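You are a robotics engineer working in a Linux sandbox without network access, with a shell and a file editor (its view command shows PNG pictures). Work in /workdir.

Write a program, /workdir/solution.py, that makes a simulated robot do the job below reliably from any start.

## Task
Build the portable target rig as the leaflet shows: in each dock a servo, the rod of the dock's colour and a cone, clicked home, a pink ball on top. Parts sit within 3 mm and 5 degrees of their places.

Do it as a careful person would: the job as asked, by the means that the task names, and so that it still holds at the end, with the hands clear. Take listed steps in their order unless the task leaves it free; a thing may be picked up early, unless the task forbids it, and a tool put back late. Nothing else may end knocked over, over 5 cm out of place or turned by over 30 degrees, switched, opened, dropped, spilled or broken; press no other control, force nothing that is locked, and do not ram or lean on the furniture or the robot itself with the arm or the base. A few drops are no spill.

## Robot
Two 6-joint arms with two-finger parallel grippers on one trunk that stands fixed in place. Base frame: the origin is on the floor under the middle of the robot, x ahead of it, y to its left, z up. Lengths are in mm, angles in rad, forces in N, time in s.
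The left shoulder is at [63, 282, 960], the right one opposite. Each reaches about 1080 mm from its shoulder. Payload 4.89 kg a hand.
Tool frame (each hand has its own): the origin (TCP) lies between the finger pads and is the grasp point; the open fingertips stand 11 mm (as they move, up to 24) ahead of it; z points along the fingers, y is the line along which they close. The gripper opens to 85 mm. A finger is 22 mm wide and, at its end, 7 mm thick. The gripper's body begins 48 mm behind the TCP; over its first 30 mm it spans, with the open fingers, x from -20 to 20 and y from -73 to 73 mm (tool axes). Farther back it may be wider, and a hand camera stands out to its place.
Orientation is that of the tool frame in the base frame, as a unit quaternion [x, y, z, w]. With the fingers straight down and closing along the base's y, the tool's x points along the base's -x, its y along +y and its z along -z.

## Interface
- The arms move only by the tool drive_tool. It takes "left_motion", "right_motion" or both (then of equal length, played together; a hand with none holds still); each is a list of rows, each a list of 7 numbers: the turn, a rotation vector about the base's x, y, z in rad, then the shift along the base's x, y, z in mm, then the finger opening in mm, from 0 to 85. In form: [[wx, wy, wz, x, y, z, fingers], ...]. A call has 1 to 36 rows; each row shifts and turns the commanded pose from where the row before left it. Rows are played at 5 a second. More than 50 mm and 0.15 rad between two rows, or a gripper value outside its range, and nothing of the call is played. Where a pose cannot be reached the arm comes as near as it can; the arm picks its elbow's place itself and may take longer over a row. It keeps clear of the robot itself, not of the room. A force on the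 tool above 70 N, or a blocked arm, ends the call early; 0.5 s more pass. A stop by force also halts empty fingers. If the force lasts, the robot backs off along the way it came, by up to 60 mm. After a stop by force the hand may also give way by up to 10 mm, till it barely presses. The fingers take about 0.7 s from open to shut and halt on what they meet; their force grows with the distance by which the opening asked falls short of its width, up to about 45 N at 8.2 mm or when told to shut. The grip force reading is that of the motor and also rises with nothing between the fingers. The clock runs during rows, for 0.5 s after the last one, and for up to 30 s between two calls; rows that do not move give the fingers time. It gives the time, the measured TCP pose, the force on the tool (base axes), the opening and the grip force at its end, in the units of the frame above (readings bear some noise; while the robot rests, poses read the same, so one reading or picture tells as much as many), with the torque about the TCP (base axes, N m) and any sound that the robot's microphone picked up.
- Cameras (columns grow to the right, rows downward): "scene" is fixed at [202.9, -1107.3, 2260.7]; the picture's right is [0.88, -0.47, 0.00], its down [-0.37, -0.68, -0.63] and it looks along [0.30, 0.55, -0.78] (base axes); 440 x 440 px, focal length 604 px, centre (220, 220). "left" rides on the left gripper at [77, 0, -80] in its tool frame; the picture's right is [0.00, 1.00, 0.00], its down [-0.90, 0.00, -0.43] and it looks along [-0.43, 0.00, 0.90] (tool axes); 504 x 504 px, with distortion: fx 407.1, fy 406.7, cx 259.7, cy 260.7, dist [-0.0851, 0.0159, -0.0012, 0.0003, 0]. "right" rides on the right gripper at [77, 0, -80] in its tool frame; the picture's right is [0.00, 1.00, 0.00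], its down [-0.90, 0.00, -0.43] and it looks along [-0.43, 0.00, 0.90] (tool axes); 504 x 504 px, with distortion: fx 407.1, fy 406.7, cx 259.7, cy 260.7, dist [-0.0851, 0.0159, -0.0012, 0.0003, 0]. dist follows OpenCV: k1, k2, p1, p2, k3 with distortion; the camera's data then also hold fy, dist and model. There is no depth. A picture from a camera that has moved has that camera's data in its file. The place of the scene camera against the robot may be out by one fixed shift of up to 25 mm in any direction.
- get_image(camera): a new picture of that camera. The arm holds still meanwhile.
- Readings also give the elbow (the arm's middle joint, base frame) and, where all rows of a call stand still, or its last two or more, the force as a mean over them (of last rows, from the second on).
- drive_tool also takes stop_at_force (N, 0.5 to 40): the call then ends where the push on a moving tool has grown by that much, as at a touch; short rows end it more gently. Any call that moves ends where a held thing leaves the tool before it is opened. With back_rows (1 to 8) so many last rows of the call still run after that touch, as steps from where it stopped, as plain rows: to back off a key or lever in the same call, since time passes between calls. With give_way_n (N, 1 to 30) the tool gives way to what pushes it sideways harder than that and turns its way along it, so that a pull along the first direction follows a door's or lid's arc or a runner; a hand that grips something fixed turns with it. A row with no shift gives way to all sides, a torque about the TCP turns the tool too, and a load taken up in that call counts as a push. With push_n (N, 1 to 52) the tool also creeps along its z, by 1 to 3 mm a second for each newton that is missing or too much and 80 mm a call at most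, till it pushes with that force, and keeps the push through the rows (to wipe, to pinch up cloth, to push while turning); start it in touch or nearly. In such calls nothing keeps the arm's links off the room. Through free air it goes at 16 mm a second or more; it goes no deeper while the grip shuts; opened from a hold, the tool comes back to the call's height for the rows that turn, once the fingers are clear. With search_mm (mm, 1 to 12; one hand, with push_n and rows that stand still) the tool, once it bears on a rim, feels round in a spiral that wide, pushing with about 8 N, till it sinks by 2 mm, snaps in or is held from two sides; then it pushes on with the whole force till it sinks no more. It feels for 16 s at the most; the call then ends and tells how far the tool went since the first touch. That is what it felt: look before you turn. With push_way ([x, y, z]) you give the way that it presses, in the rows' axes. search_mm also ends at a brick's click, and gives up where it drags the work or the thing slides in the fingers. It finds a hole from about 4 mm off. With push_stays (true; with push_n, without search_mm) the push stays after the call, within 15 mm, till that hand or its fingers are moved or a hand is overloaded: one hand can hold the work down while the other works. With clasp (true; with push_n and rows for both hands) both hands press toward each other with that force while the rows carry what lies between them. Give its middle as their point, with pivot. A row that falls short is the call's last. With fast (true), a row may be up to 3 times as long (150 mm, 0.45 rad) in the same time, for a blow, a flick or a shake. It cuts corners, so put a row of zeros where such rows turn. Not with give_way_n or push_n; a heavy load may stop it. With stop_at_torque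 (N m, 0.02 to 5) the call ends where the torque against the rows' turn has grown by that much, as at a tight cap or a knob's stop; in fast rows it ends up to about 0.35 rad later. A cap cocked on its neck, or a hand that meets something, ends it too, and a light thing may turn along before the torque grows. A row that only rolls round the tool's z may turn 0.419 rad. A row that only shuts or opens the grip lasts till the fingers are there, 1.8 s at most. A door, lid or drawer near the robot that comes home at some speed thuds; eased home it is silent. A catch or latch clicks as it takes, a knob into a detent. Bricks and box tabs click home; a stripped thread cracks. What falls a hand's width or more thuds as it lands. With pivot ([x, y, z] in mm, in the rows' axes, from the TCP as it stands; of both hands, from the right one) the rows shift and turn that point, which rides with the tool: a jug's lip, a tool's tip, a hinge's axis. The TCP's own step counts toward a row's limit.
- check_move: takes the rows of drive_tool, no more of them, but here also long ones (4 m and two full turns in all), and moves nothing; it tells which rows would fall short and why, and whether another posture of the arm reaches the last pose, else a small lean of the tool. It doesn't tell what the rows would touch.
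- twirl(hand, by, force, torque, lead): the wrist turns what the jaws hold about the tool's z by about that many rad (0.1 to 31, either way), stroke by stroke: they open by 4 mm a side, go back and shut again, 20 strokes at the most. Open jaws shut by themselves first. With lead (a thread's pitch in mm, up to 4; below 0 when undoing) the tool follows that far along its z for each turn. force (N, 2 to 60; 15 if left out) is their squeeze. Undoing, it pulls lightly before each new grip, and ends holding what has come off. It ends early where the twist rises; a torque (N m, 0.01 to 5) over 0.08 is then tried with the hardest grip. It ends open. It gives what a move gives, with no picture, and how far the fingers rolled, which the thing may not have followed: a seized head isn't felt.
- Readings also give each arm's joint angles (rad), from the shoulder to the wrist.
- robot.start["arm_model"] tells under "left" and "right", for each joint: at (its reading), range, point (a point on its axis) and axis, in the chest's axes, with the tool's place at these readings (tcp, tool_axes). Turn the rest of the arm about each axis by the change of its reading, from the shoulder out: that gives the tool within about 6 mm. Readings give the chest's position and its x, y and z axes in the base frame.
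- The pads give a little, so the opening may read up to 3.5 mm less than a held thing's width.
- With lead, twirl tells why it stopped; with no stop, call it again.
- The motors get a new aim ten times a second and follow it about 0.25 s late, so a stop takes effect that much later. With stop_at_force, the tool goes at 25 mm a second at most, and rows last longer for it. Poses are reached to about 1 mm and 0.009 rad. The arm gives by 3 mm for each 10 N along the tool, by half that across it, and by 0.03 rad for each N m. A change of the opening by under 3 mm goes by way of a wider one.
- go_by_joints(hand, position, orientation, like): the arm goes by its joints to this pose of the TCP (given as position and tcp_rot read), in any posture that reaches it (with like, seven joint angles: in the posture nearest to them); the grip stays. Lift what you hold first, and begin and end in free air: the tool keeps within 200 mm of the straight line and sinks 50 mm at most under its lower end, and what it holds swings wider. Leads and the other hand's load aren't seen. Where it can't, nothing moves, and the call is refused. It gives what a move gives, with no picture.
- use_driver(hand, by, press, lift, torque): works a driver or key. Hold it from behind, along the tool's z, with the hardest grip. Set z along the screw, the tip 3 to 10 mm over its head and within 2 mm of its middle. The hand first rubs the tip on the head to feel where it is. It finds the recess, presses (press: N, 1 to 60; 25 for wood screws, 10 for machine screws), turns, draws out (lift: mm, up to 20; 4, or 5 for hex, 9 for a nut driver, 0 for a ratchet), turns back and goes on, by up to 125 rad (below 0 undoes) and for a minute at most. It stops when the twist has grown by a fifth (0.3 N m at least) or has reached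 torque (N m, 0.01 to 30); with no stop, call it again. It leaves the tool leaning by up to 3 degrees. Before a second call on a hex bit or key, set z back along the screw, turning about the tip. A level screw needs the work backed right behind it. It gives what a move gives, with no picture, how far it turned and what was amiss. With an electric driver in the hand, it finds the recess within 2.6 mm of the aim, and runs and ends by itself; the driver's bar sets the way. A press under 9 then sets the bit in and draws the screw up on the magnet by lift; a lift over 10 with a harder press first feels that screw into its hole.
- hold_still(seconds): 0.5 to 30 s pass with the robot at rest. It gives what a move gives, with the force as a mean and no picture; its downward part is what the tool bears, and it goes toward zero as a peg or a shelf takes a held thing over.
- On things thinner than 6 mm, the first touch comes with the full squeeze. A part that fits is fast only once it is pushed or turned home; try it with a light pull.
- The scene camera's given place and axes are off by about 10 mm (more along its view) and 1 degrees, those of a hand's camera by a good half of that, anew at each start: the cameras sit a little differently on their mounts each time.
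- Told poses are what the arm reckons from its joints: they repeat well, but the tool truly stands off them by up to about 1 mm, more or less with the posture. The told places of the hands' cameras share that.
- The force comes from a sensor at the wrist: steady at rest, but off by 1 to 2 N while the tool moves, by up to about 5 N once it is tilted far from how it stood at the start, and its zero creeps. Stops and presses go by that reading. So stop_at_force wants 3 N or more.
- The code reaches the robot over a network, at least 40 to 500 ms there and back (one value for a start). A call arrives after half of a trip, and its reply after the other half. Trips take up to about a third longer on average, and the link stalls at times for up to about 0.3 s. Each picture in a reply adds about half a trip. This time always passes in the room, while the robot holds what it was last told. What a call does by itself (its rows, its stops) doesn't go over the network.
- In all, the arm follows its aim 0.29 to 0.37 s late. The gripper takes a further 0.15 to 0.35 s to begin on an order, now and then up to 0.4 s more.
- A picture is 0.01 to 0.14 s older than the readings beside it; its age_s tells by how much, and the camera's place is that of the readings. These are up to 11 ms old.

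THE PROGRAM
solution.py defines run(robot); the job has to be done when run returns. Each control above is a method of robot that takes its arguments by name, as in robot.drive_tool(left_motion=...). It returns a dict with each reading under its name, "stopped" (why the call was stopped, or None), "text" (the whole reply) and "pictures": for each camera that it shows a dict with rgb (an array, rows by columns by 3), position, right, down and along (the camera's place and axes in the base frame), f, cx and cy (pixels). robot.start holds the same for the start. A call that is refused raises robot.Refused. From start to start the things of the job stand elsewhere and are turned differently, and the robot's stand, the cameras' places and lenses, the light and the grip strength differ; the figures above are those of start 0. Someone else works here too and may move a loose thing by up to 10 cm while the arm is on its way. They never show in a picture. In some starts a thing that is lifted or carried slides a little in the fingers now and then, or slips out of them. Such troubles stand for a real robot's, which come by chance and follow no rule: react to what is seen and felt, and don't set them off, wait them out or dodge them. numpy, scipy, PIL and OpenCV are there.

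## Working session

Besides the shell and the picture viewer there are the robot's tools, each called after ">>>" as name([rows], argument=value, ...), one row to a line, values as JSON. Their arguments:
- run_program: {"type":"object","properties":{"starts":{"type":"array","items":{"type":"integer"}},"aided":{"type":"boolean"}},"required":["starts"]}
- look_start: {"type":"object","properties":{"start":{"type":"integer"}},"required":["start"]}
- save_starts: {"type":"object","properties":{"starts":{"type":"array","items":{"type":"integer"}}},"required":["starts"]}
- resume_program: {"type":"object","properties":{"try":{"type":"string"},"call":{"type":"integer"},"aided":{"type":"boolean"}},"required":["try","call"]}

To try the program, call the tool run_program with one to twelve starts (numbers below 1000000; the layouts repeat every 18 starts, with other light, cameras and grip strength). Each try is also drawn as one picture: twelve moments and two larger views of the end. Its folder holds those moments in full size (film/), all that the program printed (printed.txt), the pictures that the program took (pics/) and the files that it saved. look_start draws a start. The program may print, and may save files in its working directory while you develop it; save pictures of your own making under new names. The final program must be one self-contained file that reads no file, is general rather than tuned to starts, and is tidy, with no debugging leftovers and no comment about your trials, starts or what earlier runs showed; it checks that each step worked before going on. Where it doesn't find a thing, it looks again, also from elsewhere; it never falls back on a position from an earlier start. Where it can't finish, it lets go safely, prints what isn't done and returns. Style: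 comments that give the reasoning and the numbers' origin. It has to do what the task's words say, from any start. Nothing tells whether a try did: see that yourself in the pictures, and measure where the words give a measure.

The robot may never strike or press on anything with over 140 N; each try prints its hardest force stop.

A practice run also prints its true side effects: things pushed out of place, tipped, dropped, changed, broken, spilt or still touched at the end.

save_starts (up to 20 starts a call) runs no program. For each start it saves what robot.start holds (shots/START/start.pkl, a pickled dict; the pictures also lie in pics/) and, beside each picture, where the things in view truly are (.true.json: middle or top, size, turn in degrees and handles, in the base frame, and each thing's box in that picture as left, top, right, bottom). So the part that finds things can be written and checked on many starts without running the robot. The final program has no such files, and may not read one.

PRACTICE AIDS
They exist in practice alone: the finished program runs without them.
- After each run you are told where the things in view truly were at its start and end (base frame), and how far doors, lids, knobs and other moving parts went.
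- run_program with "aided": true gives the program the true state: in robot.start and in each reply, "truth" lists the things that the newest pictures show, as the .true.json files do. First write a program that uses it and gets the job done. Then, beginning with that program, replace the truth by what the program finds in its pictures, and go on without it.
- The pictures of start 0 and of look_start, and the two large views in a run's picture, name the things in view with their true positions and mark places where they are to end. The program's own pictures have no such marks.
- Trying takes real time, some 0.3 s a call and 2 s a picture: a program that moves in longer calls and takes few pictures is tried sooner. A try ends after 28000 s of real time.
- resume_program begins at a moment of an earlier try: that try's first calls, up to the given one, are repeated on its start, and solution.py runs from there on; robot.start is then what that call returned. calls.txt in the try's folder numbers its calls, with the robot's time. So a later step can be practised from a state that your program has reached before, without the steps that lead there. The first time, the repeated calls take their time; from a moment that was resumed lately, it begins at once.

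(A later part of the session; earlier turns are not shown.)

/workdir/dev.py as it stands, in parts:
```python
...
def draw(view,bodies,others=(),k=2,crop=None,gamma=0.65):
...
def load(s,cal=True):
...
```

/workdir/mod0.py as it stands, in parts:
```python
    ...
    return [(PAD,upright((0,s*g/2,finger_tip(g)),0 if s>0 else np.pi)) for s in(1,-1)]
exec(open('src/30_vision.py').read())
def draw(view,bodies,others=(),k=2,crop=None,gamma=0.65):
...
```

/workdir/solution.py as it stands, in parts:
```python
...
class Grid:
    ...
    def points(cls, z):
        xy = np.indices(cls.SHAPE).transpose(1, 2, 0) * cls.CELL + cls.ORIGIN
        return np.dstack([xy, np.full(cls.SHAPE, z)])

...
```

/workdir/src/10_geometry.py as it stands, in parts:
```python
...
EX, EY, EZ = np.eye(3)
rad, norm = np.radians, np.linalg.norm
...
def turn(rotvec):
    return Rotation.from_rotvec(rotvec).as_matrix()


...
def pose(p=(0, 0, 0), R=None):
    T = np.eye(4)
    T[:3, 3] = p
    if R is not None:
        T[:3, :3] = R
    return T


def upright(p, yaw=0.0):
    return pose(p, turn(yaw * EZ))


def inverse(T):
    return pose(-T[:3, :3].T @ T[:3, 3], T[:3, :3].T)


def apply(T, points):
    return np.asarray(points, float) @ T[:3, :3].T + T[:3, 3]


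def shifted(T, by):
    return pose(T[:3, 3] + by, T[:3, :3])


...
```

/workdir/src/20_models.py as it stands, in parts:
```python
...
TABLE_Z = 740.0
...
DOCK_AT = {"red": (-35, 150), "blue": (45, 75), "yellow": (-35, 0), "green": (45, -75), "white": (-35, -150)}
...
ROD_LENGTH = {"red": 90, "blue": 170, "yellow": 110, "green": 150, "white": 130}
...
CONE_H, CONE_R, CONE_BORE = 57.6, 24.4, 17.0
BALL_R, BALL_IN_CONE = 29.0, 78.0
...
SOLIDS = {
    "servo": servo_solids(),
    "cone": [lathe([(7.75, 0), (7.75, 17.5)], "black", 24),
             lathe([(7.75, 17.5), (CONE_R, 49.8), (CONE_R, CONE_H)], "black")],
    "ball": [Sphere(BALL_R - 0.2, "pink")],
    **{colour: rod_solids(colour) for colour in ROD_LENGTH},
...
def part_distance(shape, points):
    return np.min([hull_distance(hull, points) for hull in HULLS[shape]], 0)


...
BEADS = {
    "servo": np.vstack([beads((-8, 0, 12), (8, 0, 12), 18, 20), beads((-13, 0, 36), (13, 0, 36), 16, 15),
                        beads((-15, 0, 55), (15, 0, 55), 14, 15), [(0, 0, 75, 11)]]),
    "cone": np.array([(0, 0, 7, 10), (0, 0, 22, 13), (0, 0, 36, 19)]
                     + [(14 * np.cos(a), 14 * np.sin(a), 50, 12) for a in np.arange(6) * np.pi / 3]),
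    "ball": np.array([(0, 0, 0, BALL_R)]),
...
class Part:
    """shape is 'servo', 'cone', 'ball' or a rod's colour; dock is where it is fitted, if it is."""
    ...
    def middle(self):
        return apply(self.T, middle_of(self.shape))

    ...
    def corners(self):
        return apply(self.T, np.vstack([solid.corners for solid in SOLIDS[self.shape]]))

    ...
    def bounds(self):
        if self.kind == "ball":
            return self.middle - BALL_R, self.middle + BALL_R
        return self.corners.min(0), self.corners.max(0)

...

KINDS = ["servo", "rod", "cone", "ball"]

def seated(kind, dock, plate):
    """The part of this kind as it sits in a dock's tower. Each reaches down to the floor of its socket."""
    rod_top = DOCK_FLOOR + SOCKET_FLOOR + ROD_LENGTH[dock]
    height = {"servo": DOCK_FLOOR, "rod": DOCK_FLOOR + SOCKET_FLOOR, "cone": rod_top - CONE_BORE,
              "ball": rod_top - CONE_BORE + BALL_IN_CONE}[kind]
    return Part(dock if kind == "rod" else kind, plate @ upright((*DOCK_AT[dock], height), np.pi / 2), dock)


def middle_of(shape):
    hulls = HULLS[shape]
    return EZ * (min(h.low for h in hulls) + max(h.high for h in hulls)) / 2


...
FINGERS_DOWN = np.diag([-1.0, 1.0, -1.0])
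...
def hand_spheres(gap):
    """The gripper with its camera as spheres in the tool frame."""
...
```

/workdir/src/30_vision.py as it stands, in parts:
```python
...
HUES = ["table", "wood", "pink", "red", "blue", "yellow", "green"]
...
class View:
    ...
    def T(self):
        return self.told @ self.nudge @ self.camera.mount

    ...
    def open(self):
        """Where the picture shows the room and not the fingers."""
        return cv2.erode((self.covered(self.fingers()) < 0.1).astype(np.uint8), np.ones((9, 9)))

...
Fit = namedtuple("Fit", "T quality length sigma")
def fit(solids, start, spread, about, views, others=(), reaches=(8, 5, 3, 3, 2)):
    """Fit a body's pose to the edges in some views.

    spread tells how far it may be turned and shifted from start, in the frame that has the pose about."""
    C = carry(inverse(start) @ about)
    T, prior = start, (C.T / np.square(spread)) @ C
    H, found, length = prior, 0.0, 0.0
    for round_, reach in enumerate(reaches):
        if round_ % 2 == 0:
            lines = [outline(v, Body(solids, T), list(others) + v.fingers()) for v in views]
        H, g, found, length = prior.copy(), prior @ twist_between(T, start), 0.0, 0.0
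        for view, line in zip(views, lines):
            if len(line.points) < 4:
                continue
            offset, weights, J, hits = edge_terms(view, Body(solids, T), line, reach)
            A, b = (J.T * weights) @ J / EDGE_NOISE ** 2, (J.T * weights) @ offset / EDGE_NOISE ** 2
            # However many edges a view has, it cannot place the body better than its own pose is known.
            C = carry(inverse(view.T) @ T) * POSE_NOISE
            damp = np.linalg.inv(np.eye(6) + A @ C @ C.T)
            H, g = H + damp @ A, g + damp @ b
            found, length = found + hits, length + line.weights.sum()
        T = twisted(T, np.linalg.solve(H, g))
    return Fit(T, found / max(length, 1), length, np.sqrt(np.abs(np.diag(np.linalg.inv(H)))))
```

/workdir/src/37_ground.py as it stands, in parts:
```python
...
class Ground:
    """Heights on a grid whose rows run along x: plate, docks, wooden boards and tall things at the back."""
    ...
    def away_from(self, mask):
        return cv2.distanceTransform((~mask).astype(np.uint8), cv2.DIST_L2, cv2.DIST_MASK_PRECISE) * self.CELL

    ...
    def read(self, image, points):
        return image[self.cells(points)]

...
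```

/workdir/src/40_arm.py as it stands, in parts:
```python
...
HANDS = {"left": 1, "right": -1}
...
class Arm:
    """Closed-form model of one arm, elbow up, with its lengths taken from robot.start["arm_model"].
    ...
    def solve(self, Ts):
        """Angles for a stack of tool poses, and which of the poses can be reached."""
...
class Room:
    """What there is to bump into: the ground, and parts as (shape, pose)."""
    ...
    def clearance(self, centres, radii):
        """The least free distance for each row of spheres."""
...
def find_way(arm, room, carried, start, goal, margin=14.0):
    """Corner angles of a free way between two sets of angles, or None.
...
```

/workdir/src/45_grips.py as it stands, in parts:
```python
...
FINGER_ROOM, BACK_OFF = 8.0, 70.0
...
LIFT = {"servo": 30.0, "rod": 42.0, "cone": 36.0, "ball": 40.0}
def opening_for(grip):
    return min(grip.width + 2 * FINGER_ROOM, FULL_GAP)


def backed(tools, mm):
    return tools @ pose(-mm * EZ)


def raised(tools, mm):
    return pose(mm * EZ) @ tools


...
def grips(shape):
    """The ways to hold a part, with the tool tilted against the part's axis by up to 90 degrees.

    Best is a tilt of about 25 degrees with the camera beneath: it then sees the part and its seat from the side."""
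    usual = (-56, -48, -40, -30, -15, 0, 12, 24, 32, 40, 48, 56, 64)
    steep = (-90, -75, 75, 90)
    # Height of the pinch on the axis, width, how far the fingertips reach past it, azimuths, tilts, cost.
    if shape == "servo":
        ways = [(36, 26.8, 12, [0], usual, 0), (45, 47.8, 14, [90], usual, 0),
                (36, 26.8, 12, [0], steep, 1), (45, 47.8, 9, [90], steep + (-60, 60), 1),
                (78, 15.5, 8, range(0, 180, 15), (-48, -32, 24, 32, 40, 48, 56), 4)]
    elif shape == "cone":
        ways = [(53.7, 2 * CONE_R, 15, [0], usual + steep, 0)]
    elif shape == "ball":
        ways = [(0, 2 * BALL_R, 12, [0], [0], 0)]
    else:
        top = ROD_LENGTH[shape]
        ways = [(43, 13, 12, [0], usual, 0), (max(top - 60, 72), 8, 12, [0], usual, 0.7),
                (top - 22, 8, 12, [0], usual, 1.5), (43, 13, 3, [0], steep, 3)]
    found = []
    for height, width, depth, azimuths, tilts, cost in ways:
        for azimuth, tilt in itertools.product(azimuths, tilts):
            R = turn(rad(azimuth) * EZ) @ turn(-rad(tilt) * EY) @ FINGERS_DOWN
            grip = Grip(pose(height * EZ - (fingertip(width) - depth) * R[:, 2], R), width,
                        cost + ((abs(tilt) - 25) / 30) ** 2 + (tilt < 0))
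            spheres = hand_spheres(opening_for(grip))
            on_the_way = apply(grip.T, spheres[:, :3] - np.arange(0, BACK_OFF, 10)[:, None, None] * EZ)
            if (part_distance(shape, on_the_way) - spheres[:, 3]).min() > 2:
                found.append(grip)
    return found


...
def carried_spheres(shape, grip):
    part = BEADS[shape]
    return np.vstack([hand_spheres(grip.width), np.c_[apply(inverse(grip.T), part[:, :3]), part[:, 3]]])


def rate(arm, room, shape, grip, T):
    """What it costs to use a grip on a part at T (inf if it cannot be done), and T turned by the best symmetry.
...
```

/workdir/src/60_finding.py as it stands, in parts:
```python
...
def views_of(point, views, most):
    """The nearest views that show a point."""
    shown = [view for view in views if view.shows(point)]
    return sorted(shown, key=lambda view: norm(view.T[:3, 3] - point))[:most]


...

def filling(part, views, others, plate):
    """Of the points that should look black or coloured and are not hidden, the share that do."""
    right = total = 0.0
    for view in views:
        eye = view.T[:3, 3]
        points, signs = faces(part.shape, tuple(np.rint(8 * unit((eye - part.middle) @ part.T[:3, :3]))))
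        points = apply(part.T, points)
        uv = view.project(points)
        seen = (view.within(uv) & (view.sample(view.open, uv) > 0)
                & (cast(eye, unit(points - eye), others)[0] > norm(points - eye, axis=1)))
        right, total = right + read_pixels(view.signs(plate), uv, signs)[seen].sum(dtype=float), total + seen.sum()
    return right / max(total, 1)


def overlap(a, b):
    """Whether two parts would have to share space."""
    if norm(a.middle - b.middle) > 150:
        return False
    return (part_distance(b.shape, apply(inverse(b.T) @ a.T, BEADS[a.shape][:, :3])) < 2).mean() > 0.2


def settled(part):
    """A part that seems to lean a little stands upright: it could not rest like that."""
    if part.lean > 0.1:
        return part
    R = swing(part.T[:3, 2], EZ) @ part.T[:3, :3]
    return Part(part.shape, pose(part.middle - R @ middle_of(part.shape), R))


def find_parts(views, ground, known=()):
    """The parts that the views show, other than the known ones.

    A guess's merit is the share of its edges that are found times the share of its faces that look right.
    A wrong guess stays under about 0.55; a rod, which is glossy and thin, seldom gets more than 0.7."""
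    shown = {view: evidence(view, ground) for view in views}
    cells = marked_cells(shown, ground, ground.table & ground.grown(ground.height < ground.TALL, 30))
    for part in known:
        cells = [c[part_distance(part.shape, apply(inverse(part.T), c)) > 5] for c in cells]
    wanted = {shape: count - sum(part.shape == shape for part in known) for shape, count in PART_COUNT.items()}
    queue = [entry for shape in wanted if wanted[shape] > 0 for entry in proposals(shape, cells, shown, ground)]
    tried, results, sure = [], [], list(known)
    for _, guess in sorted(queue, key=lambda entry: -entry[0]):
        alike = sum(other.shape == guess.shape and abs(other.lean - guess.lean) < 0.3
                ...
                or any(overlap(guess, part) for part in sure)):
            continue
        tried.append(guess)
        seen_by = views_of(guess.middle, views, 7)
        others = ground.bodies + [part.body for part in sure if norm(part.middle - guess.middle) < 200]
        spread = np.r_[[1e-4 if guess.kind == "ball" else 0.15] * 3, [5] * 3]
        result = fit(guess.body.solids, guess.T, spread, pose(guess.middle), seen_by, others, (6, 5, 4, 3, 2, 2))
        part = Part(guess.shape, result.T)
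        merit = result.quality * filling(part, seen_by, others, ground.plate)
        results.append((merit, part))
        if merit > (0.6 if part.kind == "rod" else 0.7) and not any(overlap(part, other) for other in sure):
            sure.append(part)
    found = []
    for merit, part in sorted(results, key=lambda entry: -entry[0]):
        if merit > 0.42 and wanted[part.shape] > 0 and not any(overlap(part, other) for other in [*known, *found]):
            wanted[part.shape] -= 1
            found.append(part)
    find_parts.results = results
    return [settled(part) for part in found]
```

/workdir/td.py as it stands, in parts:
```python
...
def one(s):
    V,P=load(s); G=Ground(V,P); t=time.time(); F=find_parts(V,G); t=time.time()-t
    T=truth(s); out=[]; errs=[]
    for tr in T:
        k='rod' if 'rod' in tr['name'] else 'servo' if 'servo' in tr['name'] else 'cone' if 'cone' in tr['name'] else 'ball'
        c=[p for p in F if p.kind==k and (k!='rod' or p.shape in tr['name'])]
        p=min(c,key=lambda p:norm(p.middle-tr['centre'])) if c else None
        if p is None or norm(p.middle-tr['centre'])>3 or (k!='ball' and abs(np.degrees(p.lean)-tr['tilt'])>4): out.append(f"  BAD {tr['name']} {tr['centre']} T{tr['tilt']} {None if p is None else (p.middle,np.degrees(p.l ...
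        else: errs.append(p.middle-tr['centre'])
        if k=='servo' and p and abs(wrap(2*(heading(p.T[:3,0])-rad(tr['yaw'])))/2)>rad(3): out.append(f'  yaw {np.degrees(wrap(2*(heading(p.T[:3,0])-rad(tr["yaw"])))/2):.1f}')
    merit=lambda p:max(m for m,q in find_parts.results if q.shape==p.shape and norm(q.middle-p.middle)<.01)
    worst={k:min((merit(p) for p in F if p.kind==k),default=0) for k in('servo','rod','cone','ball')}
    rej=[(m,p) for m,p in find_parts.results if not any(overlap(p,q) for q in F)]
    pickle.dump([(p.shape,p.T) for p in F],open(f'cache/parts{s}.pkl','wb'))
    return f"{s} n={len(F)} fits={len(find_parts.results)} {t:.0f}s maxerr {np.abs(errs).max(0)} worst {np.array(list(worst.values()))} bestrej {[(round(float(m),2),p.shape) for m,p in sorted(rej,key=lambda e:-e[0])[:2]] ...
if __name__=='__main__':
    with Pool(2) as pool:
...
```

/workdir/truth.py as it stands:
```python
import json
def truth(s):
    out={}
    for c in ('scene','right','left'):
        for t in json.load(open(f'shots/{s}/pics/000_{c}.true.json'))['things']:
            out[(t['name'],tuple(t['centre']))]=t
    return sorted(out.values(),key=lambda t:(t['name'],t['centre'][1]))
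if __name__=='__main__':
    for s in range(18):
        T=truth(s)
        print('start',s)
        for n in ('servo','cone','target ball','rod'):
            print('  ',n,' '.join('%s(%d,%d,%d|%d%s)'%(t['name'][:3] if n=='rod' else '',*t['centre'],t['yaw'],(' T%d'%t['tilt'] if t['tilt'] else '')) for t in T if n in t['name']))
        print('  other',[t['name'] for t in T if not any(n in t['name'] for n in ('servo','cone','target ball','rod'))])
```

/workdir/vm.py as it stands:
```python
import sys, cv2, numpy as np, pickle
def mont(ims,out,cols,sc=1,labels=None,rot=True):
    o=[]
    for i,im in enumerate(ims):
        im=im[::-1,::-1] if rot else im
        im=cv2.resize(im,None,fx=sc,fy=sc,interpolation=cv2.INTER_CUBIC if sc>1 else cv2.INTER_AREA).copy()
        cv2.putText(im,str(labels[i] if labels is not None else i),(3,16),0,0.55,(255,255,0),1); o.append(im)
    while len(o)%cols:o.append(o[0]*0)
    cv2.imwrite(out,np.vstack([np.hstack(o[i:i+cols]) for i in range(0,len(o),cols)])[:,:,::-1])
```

View /workdir/v/a.png

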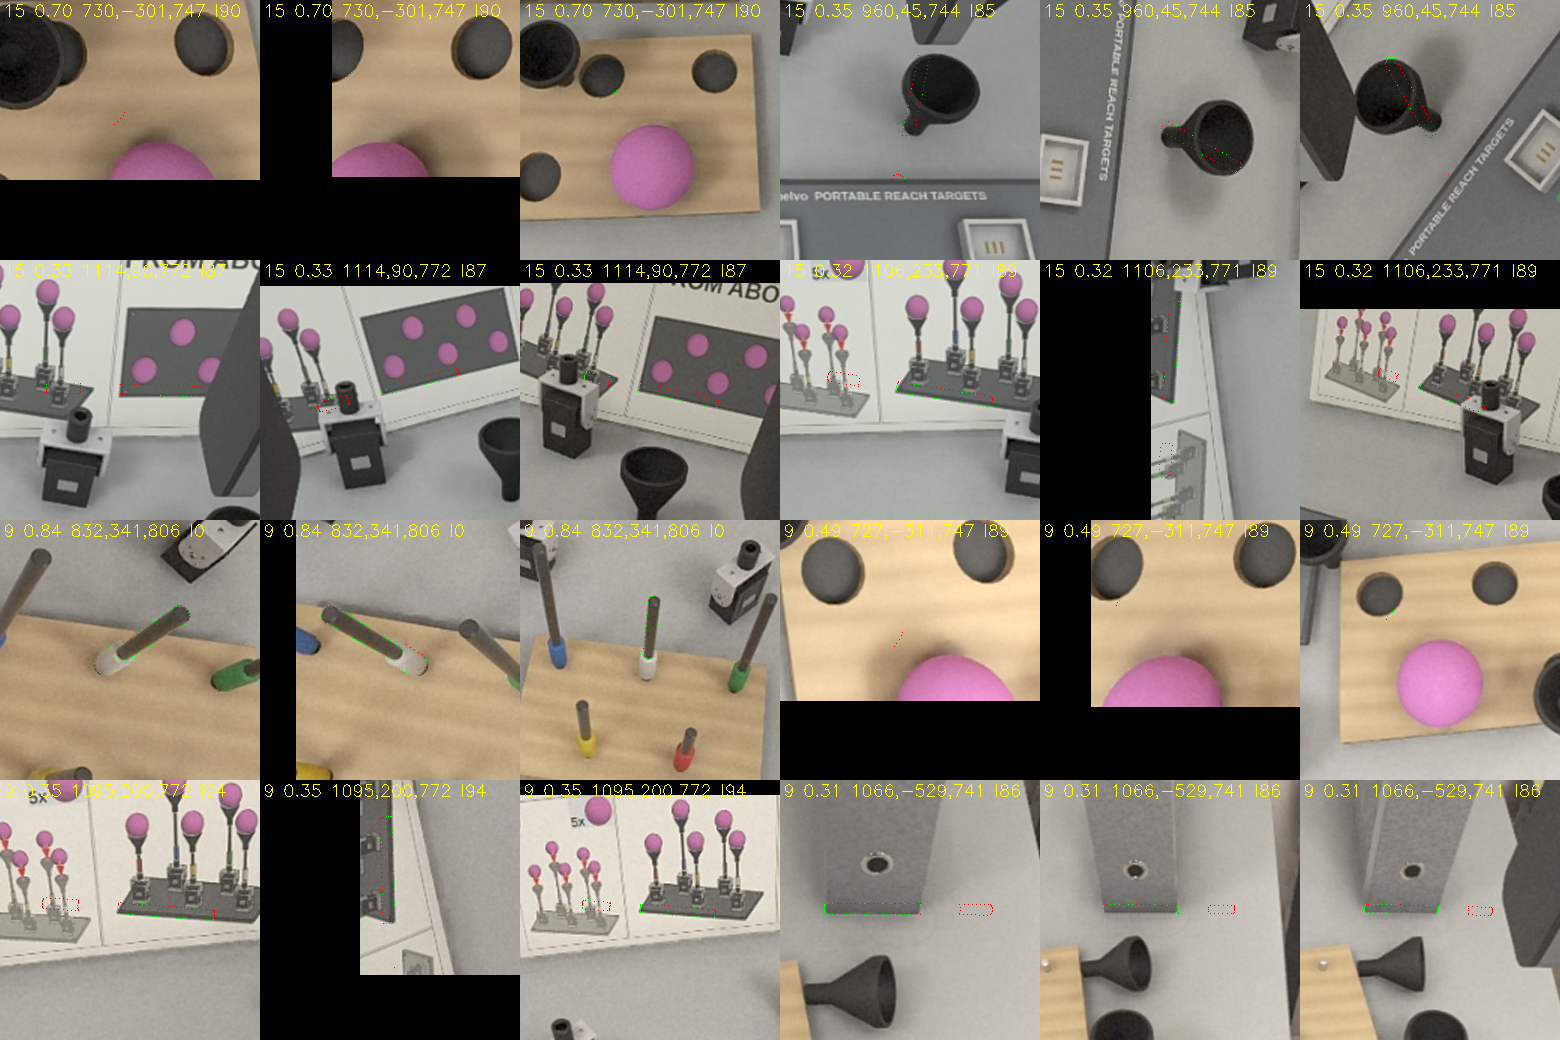

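```bash
cd /workdir && python3 - <<'E'
p='src/30_vision.py'; s=open(p).read()
s=s.replace("    return Fit(T, found / max(length, 1), length, np.sqrt(np.abs(np.diag(np.linalg.inv(H)))))","""    # The 10 keep a body that is all but hidden from getting a good mark for a few lucky edges.
    return Fit(T, found / (length + 10), length, np.sqrt(np.abs(np.diag(np.linalg.inv(H)))))""")
open(p,'w').write(s)
p='src/60_finding.py'; s=open(p).read()
s=s.replace("    return right / max(total, 1)","    return right / (total + 5)")
open(p,'w').write(s)
E
python3 td.py 15 9 4 11
cat > src/47_plan.py <<'E'


# ---------------------------------------------------------------------------
# Planning: which part goes where next, and with which hand and grip
# ---------------------------------------------------------------------------
# start is the part's pose, turned by a symmetry so that start @ grip.T is the tool's pose.
Move = namedtuple("Move", "cost hand part start grip goal")
# A grip that costs more than this is cramped: under about 3 mm of room, or at the end of the arm's reach.
EASY = 9.0


class Planner:
    def __init__(self, arms, ground, parts):
        self.arms, self.ground, self.parts = arms, ground, parts
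        self.loose = [part for part in parts if not part.dock]

    def open_seats(self, kind):
        done = [part.dock for part in self.parts if part.kind == kind]
        return [seated(kind, dock, self.ground.plate) for dock in DOCK_AT if dock not in done]

    def room(self, without, *extra):
        return Room(self.ground, [part for part in self.parts if part not in without] + list(extra))

    def takes(self, part, room):
        """All ways to take a part, as moves without a goal."""
        rated = [(rate(arm, room, part.shape, grip, part.T), hand, grip)
                 for hand, arm in self.arms.items() for grip in grips(part.shape)]
        return sorted((Move(cost + grip.cost, hand, part, start, grip, None)
                       for (cost, start), hand, grip in rated if cost < np.inf), key=lambda move: move.cost)

    def moves_to(self, goal, takes, room):
        """Those takes that also let the part be put at a goal, the best first."""
        moves = []
        for take in takes:
            if len(moves) < 3 or take.cost < moves[2].cost - 2:
                cost = rate(self.arms[take.hand], room, goal.shape, take.grip, goal.T)[0]
                if cost < np.inf:
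                    moves = sorted(moves + [take._replace(cost=take.cost + cost, goal=goal)], key=lambda m: m.cost)
        return moves[:3]

    def fittings(self, kind):
        """Moves that fit a part of this kind. The far seats come first: they are hard to reach over the near ones."""
        parts = [part for part in self.loose if part.kind == kind]
        takes = {part: self.takes(part, self.room([part])) for part in parts}
        side = np.mean([part.middle[1] for part in parts] or [0]) - self.ground.plate[1, 3]
        for seat in sorted(self.open_seats(kind), key=lambda seat: np.sign(side) * seat.T[1, 3] - 0.5 * seat.T[0, 3]):
            moves = [move for part in parts if part.shape == seat.shape
                     for move in self.moves_to(seat, takes[part], self.room([part]))]
            yield from sorted(moves, key=lambda move: move.cost)[:4]
E
cat > tp.py <<'E'
from dev import *
from multiprocessing import Pool
start=pickle.load(open('shots/0/start.pkl','rb'))
arms={h:Arm(h,start) for h in HANDS}
def world(s):
    f=f'cache/world{s}.pkl'
    F=[Part(*e) for e in pickle.load(open(f'cache/parts{s}.pkl','rb'))]
    V,P=load(s); return Ground(V,P,F),F
def tilt(m): return int(round(np.degrees(np.arctan2(-m.grip.T[2,0],-m.grip.T[2,2]))))
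def one(s):
    G,F=world(s); out=[]
    for p in F:
        t=time.time()
        pl=Planner(arms,G,F); T=pl.takes(p,pl.room([p]))
        towers=[x for k in KINDS[:KINDS.index(p.kind)+1] for x in pl.open_seats(k)]
        T2=pl.takes(p,pl.room([q for q in F if KINDS.index(q.kind)<KINDS.index(p.kind)]+[p],*towers))
        if not T or T[0].cost>6 or not T2 or T2[0].cost>6: out.append('%s(%d,%d) %s/%s'%(p.shape,*p.middle[:2],*['%.1f %s t%d w%d'%(X[0].cost,X[0].hand[0],tilt(X[0]),X[0].grip.width) if X else 'NONE' for X in (T,T2)]))
    return f'{s}: '+'; '.join(out)
if __name__=='__main__':
    print({k:len(grips(k)) for k in SOLIDS})
    with Pool(2) as pool:
        for r in pool.imap(one,[int(a) for a in sys.argv[1:]] or range(18)): print(r,flush=True)
E
time python3 tp.py
```

```text
15 n=20 fits=237 34s maxerr [1.93 0.72 2.22] worst [0.66 0.49 0.8  0.9 ] bestrej [(0.39, 'white'), (0.32, 'white')] leans []
  BAD target ball [698.0, -309.0, 775.0] T10 (array([ 698.25, -309.29,  771.79]), np.float64(0.0))
9 n=20 fits=181 24s maxerr [1.02 1.45 1.93] worst [0.7  0.6  0.78 0.87] bestrej [(0.33, 'white'), (0.32, 'white')] leans [('cone', 70)]
4 n=20 fits=244 29s maxerr [1.03 1.34 2.13] worst [0.64 0.46 0.91 0.57] bestrej [(0.29, 'white'), (0.29, 'servo')] leans [('cone', 62)]
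11 n=20 fits=95 18s maxerr [1.39 1.01 2.12] worst [0.78 0.65 0.87 0.87] bestrej [(0.29, 'white'), (0.29, 'white')] leans []
{'servo': 115, 'cone': 17, 'ball': 1, 'red': 43, 'blue': 33, 'yellow': 40, 'green': 36, 'white': 38}
0: ball(979,19) 3.2 l t0 w58/7.3 l t0 w58; servo(1092,351) 7.1 l t48 w47/7.1 l t48 w47
1: cone(839,-242) NONE/NONE; cone(827,-68) 1.9 l t24 w48/NONE; cone(829,-150) 1.9 l t24 w48/NONE; cone(810,-436) 7.6 r t-56 w48/7.6 r t-56 w48
2: cone(876,-31) 1.9 r t24 w48/NONE
3: ball(973,53) 2.8 l t0 w58/NONE; cone(811,-41) 1.9 r t24 w48/NONE
4: cone(884,-151) 8.0 r t64 w48/8.0 r t64 w48
5: cone(952,62) 10.2 l t90 w48/NONE; cone(830,98) 1.9 l t24 w48/NONE; cone(675,-321) 7.0 r t56 w48/7.0 r t56 w48
6: cone(851,-44) 1.9 r t24 w48/NONE; servo(1022,243) 6.2 l t24 w15/6.2 l t24 w15
7: cone(1002,-56) 2.3 r t32 w48/12.7 r t-56 w48
8: ball(1010,43) 9.3 l t0 w58/NONE; cone(809,-42) 1.9 r t24 w48/NONE; servo(1034,363) 6.1 l t32 w15/6.1 l t32 w15
9: ball(948,-125) 2.4 r t0 w58/8.3 r t0 w58; cone(980,-479) 11.7 r t24 w48/11.7 r t24 w48; cone(756,-34) 1.9 r t24 w48/6.7 r t32 w48
10: cone(973,-119) 1.9 r t24 w48/8.0 r t-48 w48
11: cone(849,-47) 1.9 r t24 w48/NONE
12: cone(832,-104) 1.9 r t24 w48/NONE; cone(765,-183) 1.9 l t24 w48/NONE
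13: cone(1013,-178) 1.9 r t32 w48/6.6 r t-56 w48; cone(901,-226) 1.9 r t24 w48/NONE; servo(1035,44) 6.9 l t40 w15/6.9 l t40 w15
14: cone(844,-82) 1.9 r t24 w48/NONE; servo(1077,290) 7.6 l t40 w15/7.6 l t40 w15
15: cone(964,40) 1.9 l t32 w48/9.4 r t56 w48
16: cone(846,-247) 6.5 r t64 w48/6.5 r t64 w48; servo(1002,262) 6.1 l t24 w15/6.1 l t24 w15
17: cone(1045,52) 7.9 l t48 w48/6.7 l t56 w48; cone(792,-65) 1.9 r t24 w48/NONE
real	2m46.648s
user	5m25.447s
sys	0m0.985s
```

```bash
cd /workdir && python3 - <<'E'
p='src/60_finding.py'; s=open(p).read()
s=s.replace('''def filling(part, views, others, plate):
    """Of the points that should look black or coloured and are not hidden, the share that do."""''','''def filling(part, views, others, plate):
    """How many of a part's points that are not hidden look as they should, and how many there are."""''')
s=s.replace("    return right / (total + 5)",'''    return right, total


def judge(part, result, views, others, plate):
    """A fit's merit: the share of its edges that are found times the share of its faces that look right."""
    right, total = filling(part, views, others, plate)
    return result.quality * right / (total + 5)


def is_gone(part, views, others, plate):
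    """Whether the views show a good piece of the part's place, and no part there."""
    right, total = filling(part, views, others, plate)
    return total > 25 and right < 0.35 * total''')
s=s.replace("        merit = result.quality * filling(part, seen_by, others, ground.plate)","        merit = judge(part, result, seen_by, others, ground.plate)")
s=s.replace('''
    A guess's merit is the share of its edges that are found times the share of its faces that look right.
    A wrong guess stays under about 0.55; a rod, which is glossy and thin, seldom gets more than 0.7."""''','''
    A wrong guess has a merit of under 0.4; a rod, which is glossy and thin, seldom gets more than 0.7."""''')
s=s.replace('(0.6 if part.kind == "rod" else 0.7)','(0.55 if part.kind == "rod" else 0.65)')
s=s.replace("        if merit > 0.42 and wanted[part.shape] > 0 and not any(overlap(part, other) for other in [*known, *found]):","""        if (merit > (0.3 if part.shape in HUES else 0.42) and wanted[part.shape] > 0
                and not any(overlap(part, other) for other in [*known, *found])):""")
s=s.replace('''def settled(part):
    """A part that seems to lean a little stands upright: it could not rest like that."""
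    if part.lean > 0.1:
        return part
''','''def settled(part, ground):
    """A part that seems to lean a little stands upright, and one that lies touches the ground."""
    if part.lean > 0.1:
        gap = ground.distance(part.corners).min()
        return Part(part.shape, shifted(part.T, -gap * (abs(gap) < 3) * EZ))
''').replace("settled(part) for part","settled(part, ground) for part")
open(p,'w').write(s)

p='src/45_grips.py'; s=open(p).read()
s=s.replace('''                (top - 22, 8, 12, [0], usual, 1.5), (43, 13, 3, [0], steep, 3)]
''','''                (top - 22, 8, 12, [0], usual, 1.5)]
        # For a rod that lies: the fingertips' lower corners reach only 4.8 mm past the sleeve's axis.
        ways += [(43, 13, (4.8 - 11 * np.cos(rad(tilt))) / np.sin(rad(abs(tilt))), [0], [tilt], 3)
                 for tilt in steep + (-60, 45, 52, 60)]
''')
open(p,'w').write(s)

p='src/37_ground.py'; s=open(p).read()
s+='''

class UnseenGround:
    """Before the first look: things may stand anywhere up to the height of the longest rod, and tall ones at the back."""

    @staticmethod
    def distance(points):
        x, z = points[..., 0], points[..., 2] - TABLE_Z
        return np.minimum(z - max(ROD_LENGTH.values()) - 10, np.hypot(np.maximum(970 - x, 0), np.maximum(z - Ground.TALL, 0)))
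'''
open(p,'w').write(s)
E
cat > src/47_plan.py <<'E'


# ---------------------------------------------------------------------------
# Planning: which part goes where next, and with which hand and grip
# ---------------------------------------------------------------------------
# start is the part's pose, turned by a symmetry so that start @ grip.T is the tool's pose.
Move = namedtuple("Move", "cost hand part start grip goal")
# A take that costs more than this is cramped: under about 4 mm of room, or at the end of the arm's reach.
EASY = 8.0


def cheapest(moves):
    return sorted(moves, key=lambda move: move.cost)


class Planner:
    """Plans for one state of the table."""

    def __init__(self, arms, ground, parts):
        self.arms, self.ground, self.parts = arms, ground, parts
        self.loose = [part for part in parts if not part.dock]
        self.known_takes = {}

    def open_seats(self, kind):
        done = [part.dock for part in self.parts if part.kind == kind]
        return [seated(kind, dock, self.ground.plate) for dock in DOCK_AT if dock not in done]

    def room(self, without, extra=()):
        return Room(self.ground, [part for part in self.parts if part not in without] + list(extra))

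    def later_room(self, kind):
        """The room as it will be when all parts of this kind, and of those before it, are fitted."""
        kinds = KINDS[:KINDS.index(kind) + 1]
        return self.room([part for part in self.loose if part.kind in kinds],
                         [seat for earlier in kinds for seat in self.open_seats(earlier)])

    def takes_in(self, room, part):
        """All ways to take a part, as moves without a goal, the best first."""
        rated = [(rate(arm, room, part.shape, grip, part.T), hand, grip)
                 for hand, arm in self.arms.items() for grip in grips(part.shape)]
        return cheapest(Move(cost + grip.cost, hand, part, start, grip, None)
                        for (cost, start), hand, grip in rated if cost < np.inf)

    def takes(self, part):
        if part not in self.known_takes:
            self.known_takes[part] = self.takes_in(self.room([part]), part)
        return self.known_takes[part]

    def moves_to(self, goal, takes, room):
        """The best two of those takes that also let the part be put at a goal."""
        moves = []
        for take in takes:
            if len(moves) < 2 or take.cost < moves[1].cost - 2:
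                cost = rate(self.arms[take.hand], room, goal.shape, take.grip, goal.T)[0]
                if cost < np.inf:
                    moves = cheapest(moves + [take._replace(cost=take.cost + cost, goal=goal)])
        return moves[:2]

    def fittings(self, kind):
        """Moves that fit a part of this kind. The far seats come first: they are hard to reach over the near ones."""
        parts = [part for part in self.loose if part.kind == kind]
        side = np.sign(sum(part.middle[1] - self.ground.plate[1, 3] for part in parts))
        for seat in sorted(self.open_seats(kind), key=lambda seat: side * seat.T[1, 3] - 0.5 * seat.T[0, 3]):
            yield from cheapest(move for part in parts if part.shape == seat.shape
                                for move in self.moves_to(seat, self.takes(part), self.room([part])))[:4]

    def is_awkward(self, part):
        """Whether a part stands where the towers will, or where they will wall it in."""
        towers = [seated(kind, dock, self.ground.plate) for kind in KINDS for dock in DOCK_AT]
        beads = BEADS[part.shape]
        if Room(NoGround, towers).clearance(apply(part.T, beads[:, :3])[None], beads[:, 3])[0] < 25:
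            return True
        later = self.takes_in(self.later_room(part.kind), part)
        return not later or later[0].cost > EASY + 3 * (part.lean > 0.1)

    def spots(self, part):
        """Places on the bare table where a part could be put down, the roomy and near ones first."""
        ground, others = self.ground, [other.middle[:2] for other in self.parts if other is not part]
        xy = ground.xy[::12, ::12].reshape(-1, 2)
        edge = ground.read(ground.away_from(~ground.bare), xy)
        crowd = norm(xy[:, None] - np.reshape(others, (-1, 2)), axis=2).min(1, initial=200)
        cost = (0.1 * norm(xy - part.middle[:2], axis=1) + 0.3 * np.abs(xy[:, 0] - 720)
                - np.minimum(edge, 70) - np.minimum(crowd, 120))
        usable = np.flatnonzero((edge > 36) & (crowd > 72))
        chosen = []
        for at in xy[usable[np.argsort(cost[usable])]]:
            if all(norm(at - other) > 60 for other in chosen):
                chosen.append(at)
                for T in resting_poses(part.shape, at):
                    yield Part(part.shape, T)

    def clearings(self, part, most=16):
        """Moves that put a part down where it is easy to take and to fit from, now and later."""
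        room, later = self.room([part]), self.later_room(part.kind)
        seats = [seat for seat in self.open_seats(part.kind) if seat.shape == part.shape]
        for spot in itertools.islice(self.spots(part), most * len(resting_poses(part.shape, (0, 0)))):
            moves = self.moves_to(spot, self.takes(part), room)
            if moves:
                onward = [take for take in self.takes_in(later, spot) if take.cost < EASY]
                fitting_room = self.room([other for other in self.loose if other.kind == part.kind])
                if any(self.moves_to(seat, onward, fitting_room) for seat in seats):
                    yield from moves

    def moves(self, kind, tidy):
        """What can be done toward fitting the next part of a kind, in the order of preference."""
        if tidy:
            for part in self.loose:
                if part.kind in ("cone", "ball") and part.kind != kind and self.takes(part) and self.is_awkward(part):
                    yield from self.clearings(part)
        yield from self.fittings(kind)
        # No direct way: put a part down to take it anew, or else clear what is next to a part or a seat.
        wanted = [part for part in self.loose if part.kind == kind]
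        places = np.array([part.middle[:2] for part in wanted + self.open_seats(kind)])
        near = [part for part in self.loose if part.kind not in (kind, "rod")
                and norm(places - part.middle[:2], axis=1).min() < 150]
        for part in wanted + sorted(near, key=lambda part: norm(places - part.middle[:2], axis=1).min()):
            yield from self.clearings(part)


def resting_poses(shape, at):
    """How a part may be put down on the table; a rod is too slim to stand and is laid down."""
    if shape in ROD_LENGTH:
        lying = [turn(rad(yaw) * EZ) @ turn(np.pi / 2 * EY) for yaw in range(0, 360, 90)]
        return [pose(np.r_[at, TABLE_Z + 6.5] - R @ middle_of(shape), R) for R in lying]
    yaws = (0, 45, 90, 135) if shape == "servo" else (0,)
    return [upright((*at, TABLE_Z + (BALL_R if shape == "ball" else 0)), rad(yaw)) for yaw in yaws]
E
python3 - <<'E'
p='/workdir/src/47_plan.py'; s=open(p).read()
s=s.replace('''        beads = BEADS[part.shape]
        if Room(NoGround, towers).clearance(apply(part.T, beads[:, :3])[None], beads[:, 3])[0] < 25:
            return True
''','''        if min(gap_between(part, tower) for tower in towers) < 25:
            return True
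''')
open(p,'w').write(s)
p='/workdir/src/20_models.py'; s=open(p).read()
s=s.replace('''KINDS = ["servo"''','''def gap_between(a, b):
    beads = BEADS[a.shape]
    return (part_distance(b.shape, apply(inverse(b.T) @ a.T, beads[:, :3])) - beads[:, 3]).min()


KINDS = ["servo"''')
open(p,'w').write(s)
E
cat > tp.py <<'E'
from dev import *
from multiprocessing import Pool
start=pickle.load(open('shots/0/start.pkl','rb'))
arms={h:Arm(h,start) for h in HANDS}
def world(s):
    F=[Part(*e) for e in pickle.load(open(f'cache/parts{s}.pkl','rb'))]
    V,P=load(s); return Ground(V,P,F),F
def tilt(m): return int(round(np.degrees(np.arctan2(-m.grip.T[2,0],-m.grip.T[2,2]))))
def one(s):
    G,F=world(s); out=[]; t0=time.time(); tidied=False
    q={h:arms[h].solve(pose((480,440*HANDS[h],1100),FINGERS_DOWN)[None])[0][0] for h in HANDS}
    for step in range(40):
        pl=Planner(arms,G,F)
        kinds=[k for k in KINDS if pl.open_seats(k) and any(p.kind==k for p in pl.loose)]
        if not kinds: break
        for m in pl.moves(kinds[0],not tidied):
            arm=arms[m.hand]; room=pl.room([m.part]); L=LIFT[m.part.kind]
            tool=m.start@m.grip.T; c,T=rate(arm,room,m.part.shape,m.grip,m.goal.T)
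            Q=arm.solve(np.array([backed(tool,BACK_OFF),raised(tool,L),raised(T@m.grip.T,L),backed(T@m.grip.T,BACK_OFF)]))[0]
            w1=find_way(arm,pl.room([]),hand_spheres(opening_for(m.grip)),q[m.hand],Q[0])
            w2=find_way(arm,room,carried_spheres(m.part.shape,m.grip),Q[1],Q[2])
            if w1 is None or w2 is None: out.append('NOWAY%d'%(w1 is not None)); continue
            break
        else:
            out.append('STUCK '+str([(p.shape,p.middle) for p in pl.loose if p.kind==kinds[0]])); break
        q[m.hand]=Q[3]; tidied|=bool(m.goal.dock)
        F=[p for p in F if p is not m.part]+[m.goal]
        if not m.goal.dock or m.cost>11: out.append('%s(%d,%d)>%s %.0f %s t%d w%d'%(m.part.shape,*m.part.middle[:2],m.goal.dock or '(%d,%d)'%tuple(m.goal.middle[:2]),m.cost,m.hand[0],tilt(m),m.grip.width))
    return f'{s} {step} {time.time()-t0:.0f}s: '+'; '.join(out)
if __name__=='__main__':
    with Pool(2) as pool:
        for r in pool.imap(one,[int(a) for a in sys.argv[1:]] or range(18)): print(r,flush=True)
E
time python3 tp.py 0 1 2 3 4 5
```

```text
0 21 28s: cone(746,-160)>(732,472) 4 l t24 w48
1 19 30s: cone(827,-68)>(708,256) 4 l t24 w48; cone(829,-150)>(684,-8) 4 l t24 w48; NOWAY1; NOWAY1; ball(671,-134)>(708,256) 4 l t0 w58; ball(971,-194)>(684,40) 4 r t0 w58; ball(656,-233)>(684,-560) 4 r t0 w58; STUCK [('cone', array([ 839.52, -242.23,  759.61]))]
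2 21 32s: cone(876,-31)>(684,88) 4 r t24 w48
3 22 25s: ball(973,53)>(684,88) 4 l t0 w58; cone(811,-41)>(732,616) 4 l t24 w48
4 21 28s: ball(787,-135)>(684,-80) 5 l t0 w58
5 16 19s: cone(830,98)>(708,568) 4 l t24 w48; ball(688,-15)>(660,64) 4 l t0 w58; STUCK [('cone', array([952.07,  62.4 , 756.81]))]
real	1m27.004s
user	2m46.133s
sys	0m0.835s
```

```bash
cd /workdir && cat > t.py <<'E'
from tp import *
ims=[];lab=[]
for s,xy in ((1,(839,-242)),(5,(952,62)),(4,(884,-151)),(16,(846,-247)),(9,(980,-479)),(1,(810,-436))):
    V,P=load(s); G,F=world(s); p=min(F,key=lambda p:norm(p.middle[:2]-xy))
    print(s,p.T[:3,3],p.T[:3,2],G.distance(p.corners).min())
    for v in views_of(p.middle,V,7)[:3]:
        ims.append(draw(v,[p.body]+G.bodies[1:],G.bodies[:1],1.3,(p.middle,130))); lab.append(s)
mont(ims,'v/a.png',6,1,lab)
E
python3 t.py
```

```text
1 [ 814.06 -249.86  748.52] [0.88 0.26 0.38] -2.734874668268162
5 [927.03  73.37 747.75] [ 0.87 -0.38  0.31] 0.28476281425662364
4 [ 891.92 -127.26  748.41] [-0.24 -0.85  0.46] -2.1079666392073477
16 [ 849.87 -222.7   748.39] [-0.11 -0.87  0.47] -1.5647201509992783
9 [ 985.55 -452.77  747.58] [-0.16 -0.93  0.33] -6.647230050314647
1 [ 835.91 -433.33  749.56] [-0.88 -0.12  0.46] -5.414992745155814
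```

View /workdir/v/a.png

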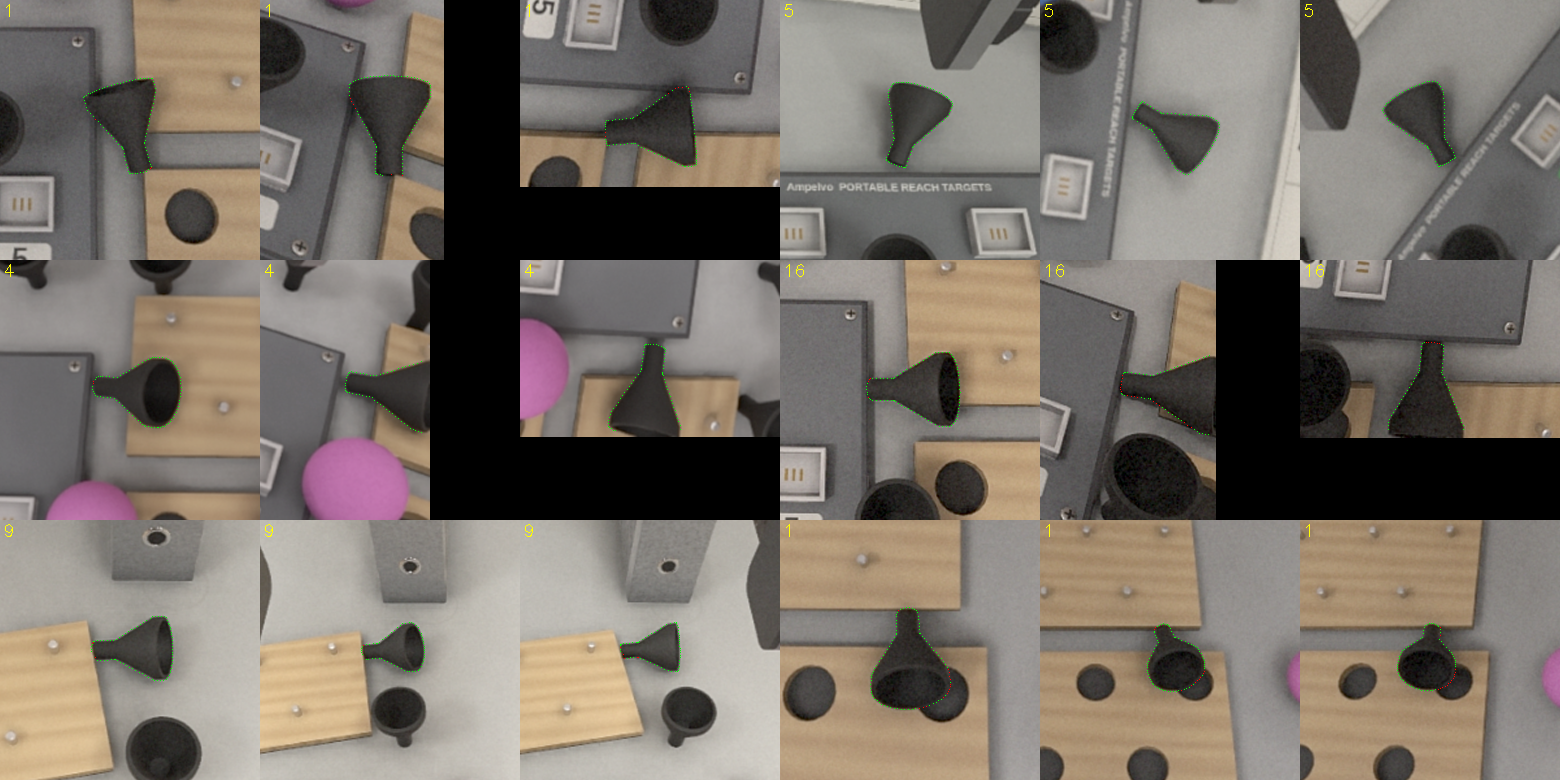

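```bash
cd /workdir && python3 - <<'E'
p='src/60_finding.py'; s=open(p).read()
s=s.replace('''        gap = ground.distance(part.corners).min()
''','''        lowest = part.corners[part.corners[:, 2].argmin()]
        gap = lowest[2] - TABLE_Z - ground.read(ground.height, lowest)
''')
open(p,'w').write(s)
p='src/45_grips.py'; s=open(p).read()
s=s.replace('''        ways = [(53.7, 2 * CONE_R, 15, [0], usual + steep, 0)]''','''        ways = [(53.7, 2 * CONE_R, 15, [0], usual, 0), (53.7, 2 * CONE_R, 8, [0], (-60, -45, 40, 52, 64) + steep + over, 1)]''')
s=s.replace('''    steep = (-90, -75, 75, 90)
''','''    steep, over = (-90, -75, 75, 90), (-120, -105, 105, 120)
''')
s=s.replace("cost + ((abs(tilt) - 25) / 30) ** 2 + (tilt < 0))\n            spheres","cost + min(((abs(tilt) - 25) / 30) ** 2, 2.5) + (tilt < 0))\n            spheres")
s=s.replace(" by up to 90 degrees","")
open(p,'w').write(s)
p='src/47_plan.py'; s=open(p).read()
s=s[:s.index("def resting_poses")]+'''def resting_poses(part, at):
    """How a part may be put down on the table: upright if it can stand, and on its side if it lies now or is a rod."""
    turns = [turn(rad(yaw) * EZ) for yaw in {"servo": (0, 45, 90, 135), "rod": ()}.get(part.kind, (0,))]
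    if part.kind == "rod" or (part.kind == "cone" and part.lean > 0.5):
        # A cone lies on its foot and its rim, 71.5 degrees from upright; a rod lies on its sleeve.
        turns += [turn(rad(yaw) * EZ) @ turn(rad(-90 if part.kind == "rod" else -71.5) * EY) for yaw in (0, 60, -60, 120, -120)]
    poses = [pose(np.r_[at, 0] - R @ middle_of(part.shape), R) for R in turns]
    return [shifted(T, (TABLE_Z - Part(part.shape, T).bounds[0][2]) * EZ) for T in poses]
'''
s=s.replace('''                chosen.append(at)
                for T in resting_poses(part.shape, at):
                    yield Part(part.shape, T)
''','''                chosen.append(at)
        return [Part(part.shape, T) for at in chosen[:20] for T in resting_poses(part, at)]
''')
s=s.replace("def clearings(self, part, most=16):","def clearings(self, part):").replace("itertools.islice(self.spots(part), most * len(resting_poses(part.shape, (0, 0))))","self.spots(part)")
s=s.replace("if take.cost < EASY]","if take.cost < EASY + 3 * (spot.lean > 0.1)]")
open(p,'w').write(s)
s=open('tp.py').read()
s=s.replace("out.append('NOWAY%d'%(w1 is not None)); continue","out.append('NOWAY%d %s %s %s'%(w1 is not None,m.part.shape,m.hand,Q[1:3])); continue")
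s=s.replace("'(%d,%d)'%tuple(m.goal.middle[:2])","'(%d,%d%s)'%(*m.goal.middle[:2],'L'*(m.goal.lean>.3))")
s=s.replace("    V,P=load(s); return Ground(V,P,F),F","    V,P=load(s); return Ground(V,P,F),F")
open('tp.py','w').write(s)
E
python3 td.py 1 4 5 16 9 >/dev/null; time python3 tp.py
```

```text
multiprocessing.pool.RemoteTraceback: 
"""
Traceback (most recent call last):
  File "/workdir/td.py", line 14, in one
    worst={k:min((merit(p) for p in F if p.kind==k),default=0) for k in('servo','rod','cone','ball')}
             ~~~^^^^^^^^^^^^^^^^^^^^^^^^^^^^^^^^^^^^^^^^^^^^^^
  File "/workdir/td.py", line 14, in <genexpr>
    worst={k:min((merit(p) for p in F if p.kind==k),default=0) for k in('servo','rod','cone','ball')}
                  ~~~~~^^^
  File "/workdir/td.py", line 13, in <lambda>
    merit=lambda p:max(m for m,q in find_parts.results if q.shape==p.shape and norm(q.middle-p.middle)<.01)
                   ~~~^^^^^^^^^^^^^^^^^^^^^^^^^^^^^^^^^^^^^^^^^^^^^^^^^^^^^^^^^^^^^^^^^^^^^^^^^^^^^^^^^^^^^
ValueError: max() iterable argument is empty
"""

The above exception was the direct cause of the following exception:

Traceback (most recent call last):
  File "/workdir/td.py", line 20, in <module>
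    for r in pool.imap(one,[int(a) for a in sys.argv[1:]] or range(18)): print(r,flush=True)
             ~~~~~~~~~^^^^^^^^^^^^^^^^^^^^^^^^^^^^^^^^^^^^^^^^^^^^^^^^^
ValueError: max() iterable argument is empty
multiprocessing.pool.RemoteTraceback: 
"""
Traceback (most recent call last):
  File "/workdir/tp.py", line 28, in one
    if not m.goal.dock or m.cost>11: out.append('%s(%d,%d)>%s %.0f %s t%d w%d'%(m.part.shape,*m.part.middle[:2],m.goal.dock or '(%d,%d%s)'%(*m.goal.middle[:2],'L'*(m.goal.lean>.3)),m.cost,m.hand[0],tilt(m),m.grip.width))
                                                                                                                                                               ~~~^^~~~~~~~~~~~~~~~
TypeError: can't multiply sequence by non-int of type 'numpy.bool'
"""

The above exception was the direct cause of the following exception:

Traceback (most recent call last):
  File "/workdir/tp.py", line 32, in <module>
    for r in pool.imap(one,[int(a) for a in sys.argv[1:]] or range(18)): print(r,flush=True)
             ~~~~~~~~~^^^^^^^^^^^^^^^^^^^^^^^^^^^^^^^^^^^^^^^^^^^^^^^^^
TypeError: can't multiply sequence by non-int of type 'numpy.bool'

real	0m4.903s
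user	0m9.099s
sys	0m0.240s
```

```bash
cd /workdir && sed -i 's/<.01)/<3.1)/' td.py && sed -i "s/'L'\*(m.goal.lean>.3)/'L'*int(m.goal.lean>.3)/" tp.py && python3 td.py 1 4 5 16 9 >/dev/null; time python3 tp.py
```

```text
0 21 26s: cone(746,-160)>(732,472) 4 l t24 w48
1 22 28s: cone(827,-68)>(708,256) 4 l t24 w48; cone(829,-150)>(684,-8) 4 l t24 w48; NOWAY1 cone left [[-0.07  1.3   0.55  0.34 -0.78  1.1 ]
 [-0.42  0.66  1.45  0.83  0.12 -0.11]]
2 21 30s: cone(876,-31)>(684,88) 4 r t24 w48
3 22 24s: ball(973,53)>(684,88) 4 l t0 w58; cone(811,-41)>(732,616) 4 l t24 w48
4 21 25s: ball(787,-135)>(684,-80) 5 l t0 w58
5 22 23s: cone(952,62)>(708,568L) 11 l t90 w48; cone(830,98)>(660,112) 4 l t24 w48
6 21 26s: cone(851,-44)>(708,424) 4 l t24 w48
7 22 27s: cone(1002,-56)>(732,424) 13 l t52 w48; ball(772,-284)>(708,-608) 5 r t0 w58
8 22 29s: ball(1010,43)>(684,40) 11 l t0 w58; cone(809,-42)>(708,-464) 4 r t24 w48; NOWAY1 cone left [[ 0.02  1.24  0.84  0.63 -0.81  0.79]
 [-0.41  0.7   1.44  0.97 -0.09  0.06]]
9 23 29s: ball(948,-125)>(684,-560) 4 r t0 w58; cone(800,-229)>(660,16) 4 r t24 w48; cone(756,-34)>(660,232) 4 r t24 w48
10 22 33s: cone(973,-119)>(684,-80) 4 r t24 w48; ball(785,-284)>(708,472) 7 l t0 w58
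11 21 29s: cone(849,-47)>(684,-8) 4 r t24 w48
12 22 30s: cone(832,-104)>(684,-104) 4 r t24 w48; cone(765,-183)>(732,424) 4 l t24 w48
13 20 25s: cone(901,-226)>(732,376) 6 r t48 w48; NOWAY1 cone right [[-0.08  1.23  0.78  0.52  0.78 -0.89]
 [ 0.2   0.52  1.74  0.91  0.04 -0.03]]
14 22 24s: cone(844,-82)>(684,280) 4 r t24 w48; ball(787,-183)>(684,64) 5 l t0 w58
15 22 24s: cone(964,40)>(684,-80) 4 l t32 w48; cone(826,-136)>(732,616) 4 l t24 w48
16 21 27s: cone(759,-234)>(684,-56) 4 r t24 w48
17 22 29s: cone(847,-169)>(684,256) 4 r t24 w48; cone(792,-65)>(684,40) 4 r t24 w48
real	4m17.456s
user	8m25.411s
sys	0m1.040s
```

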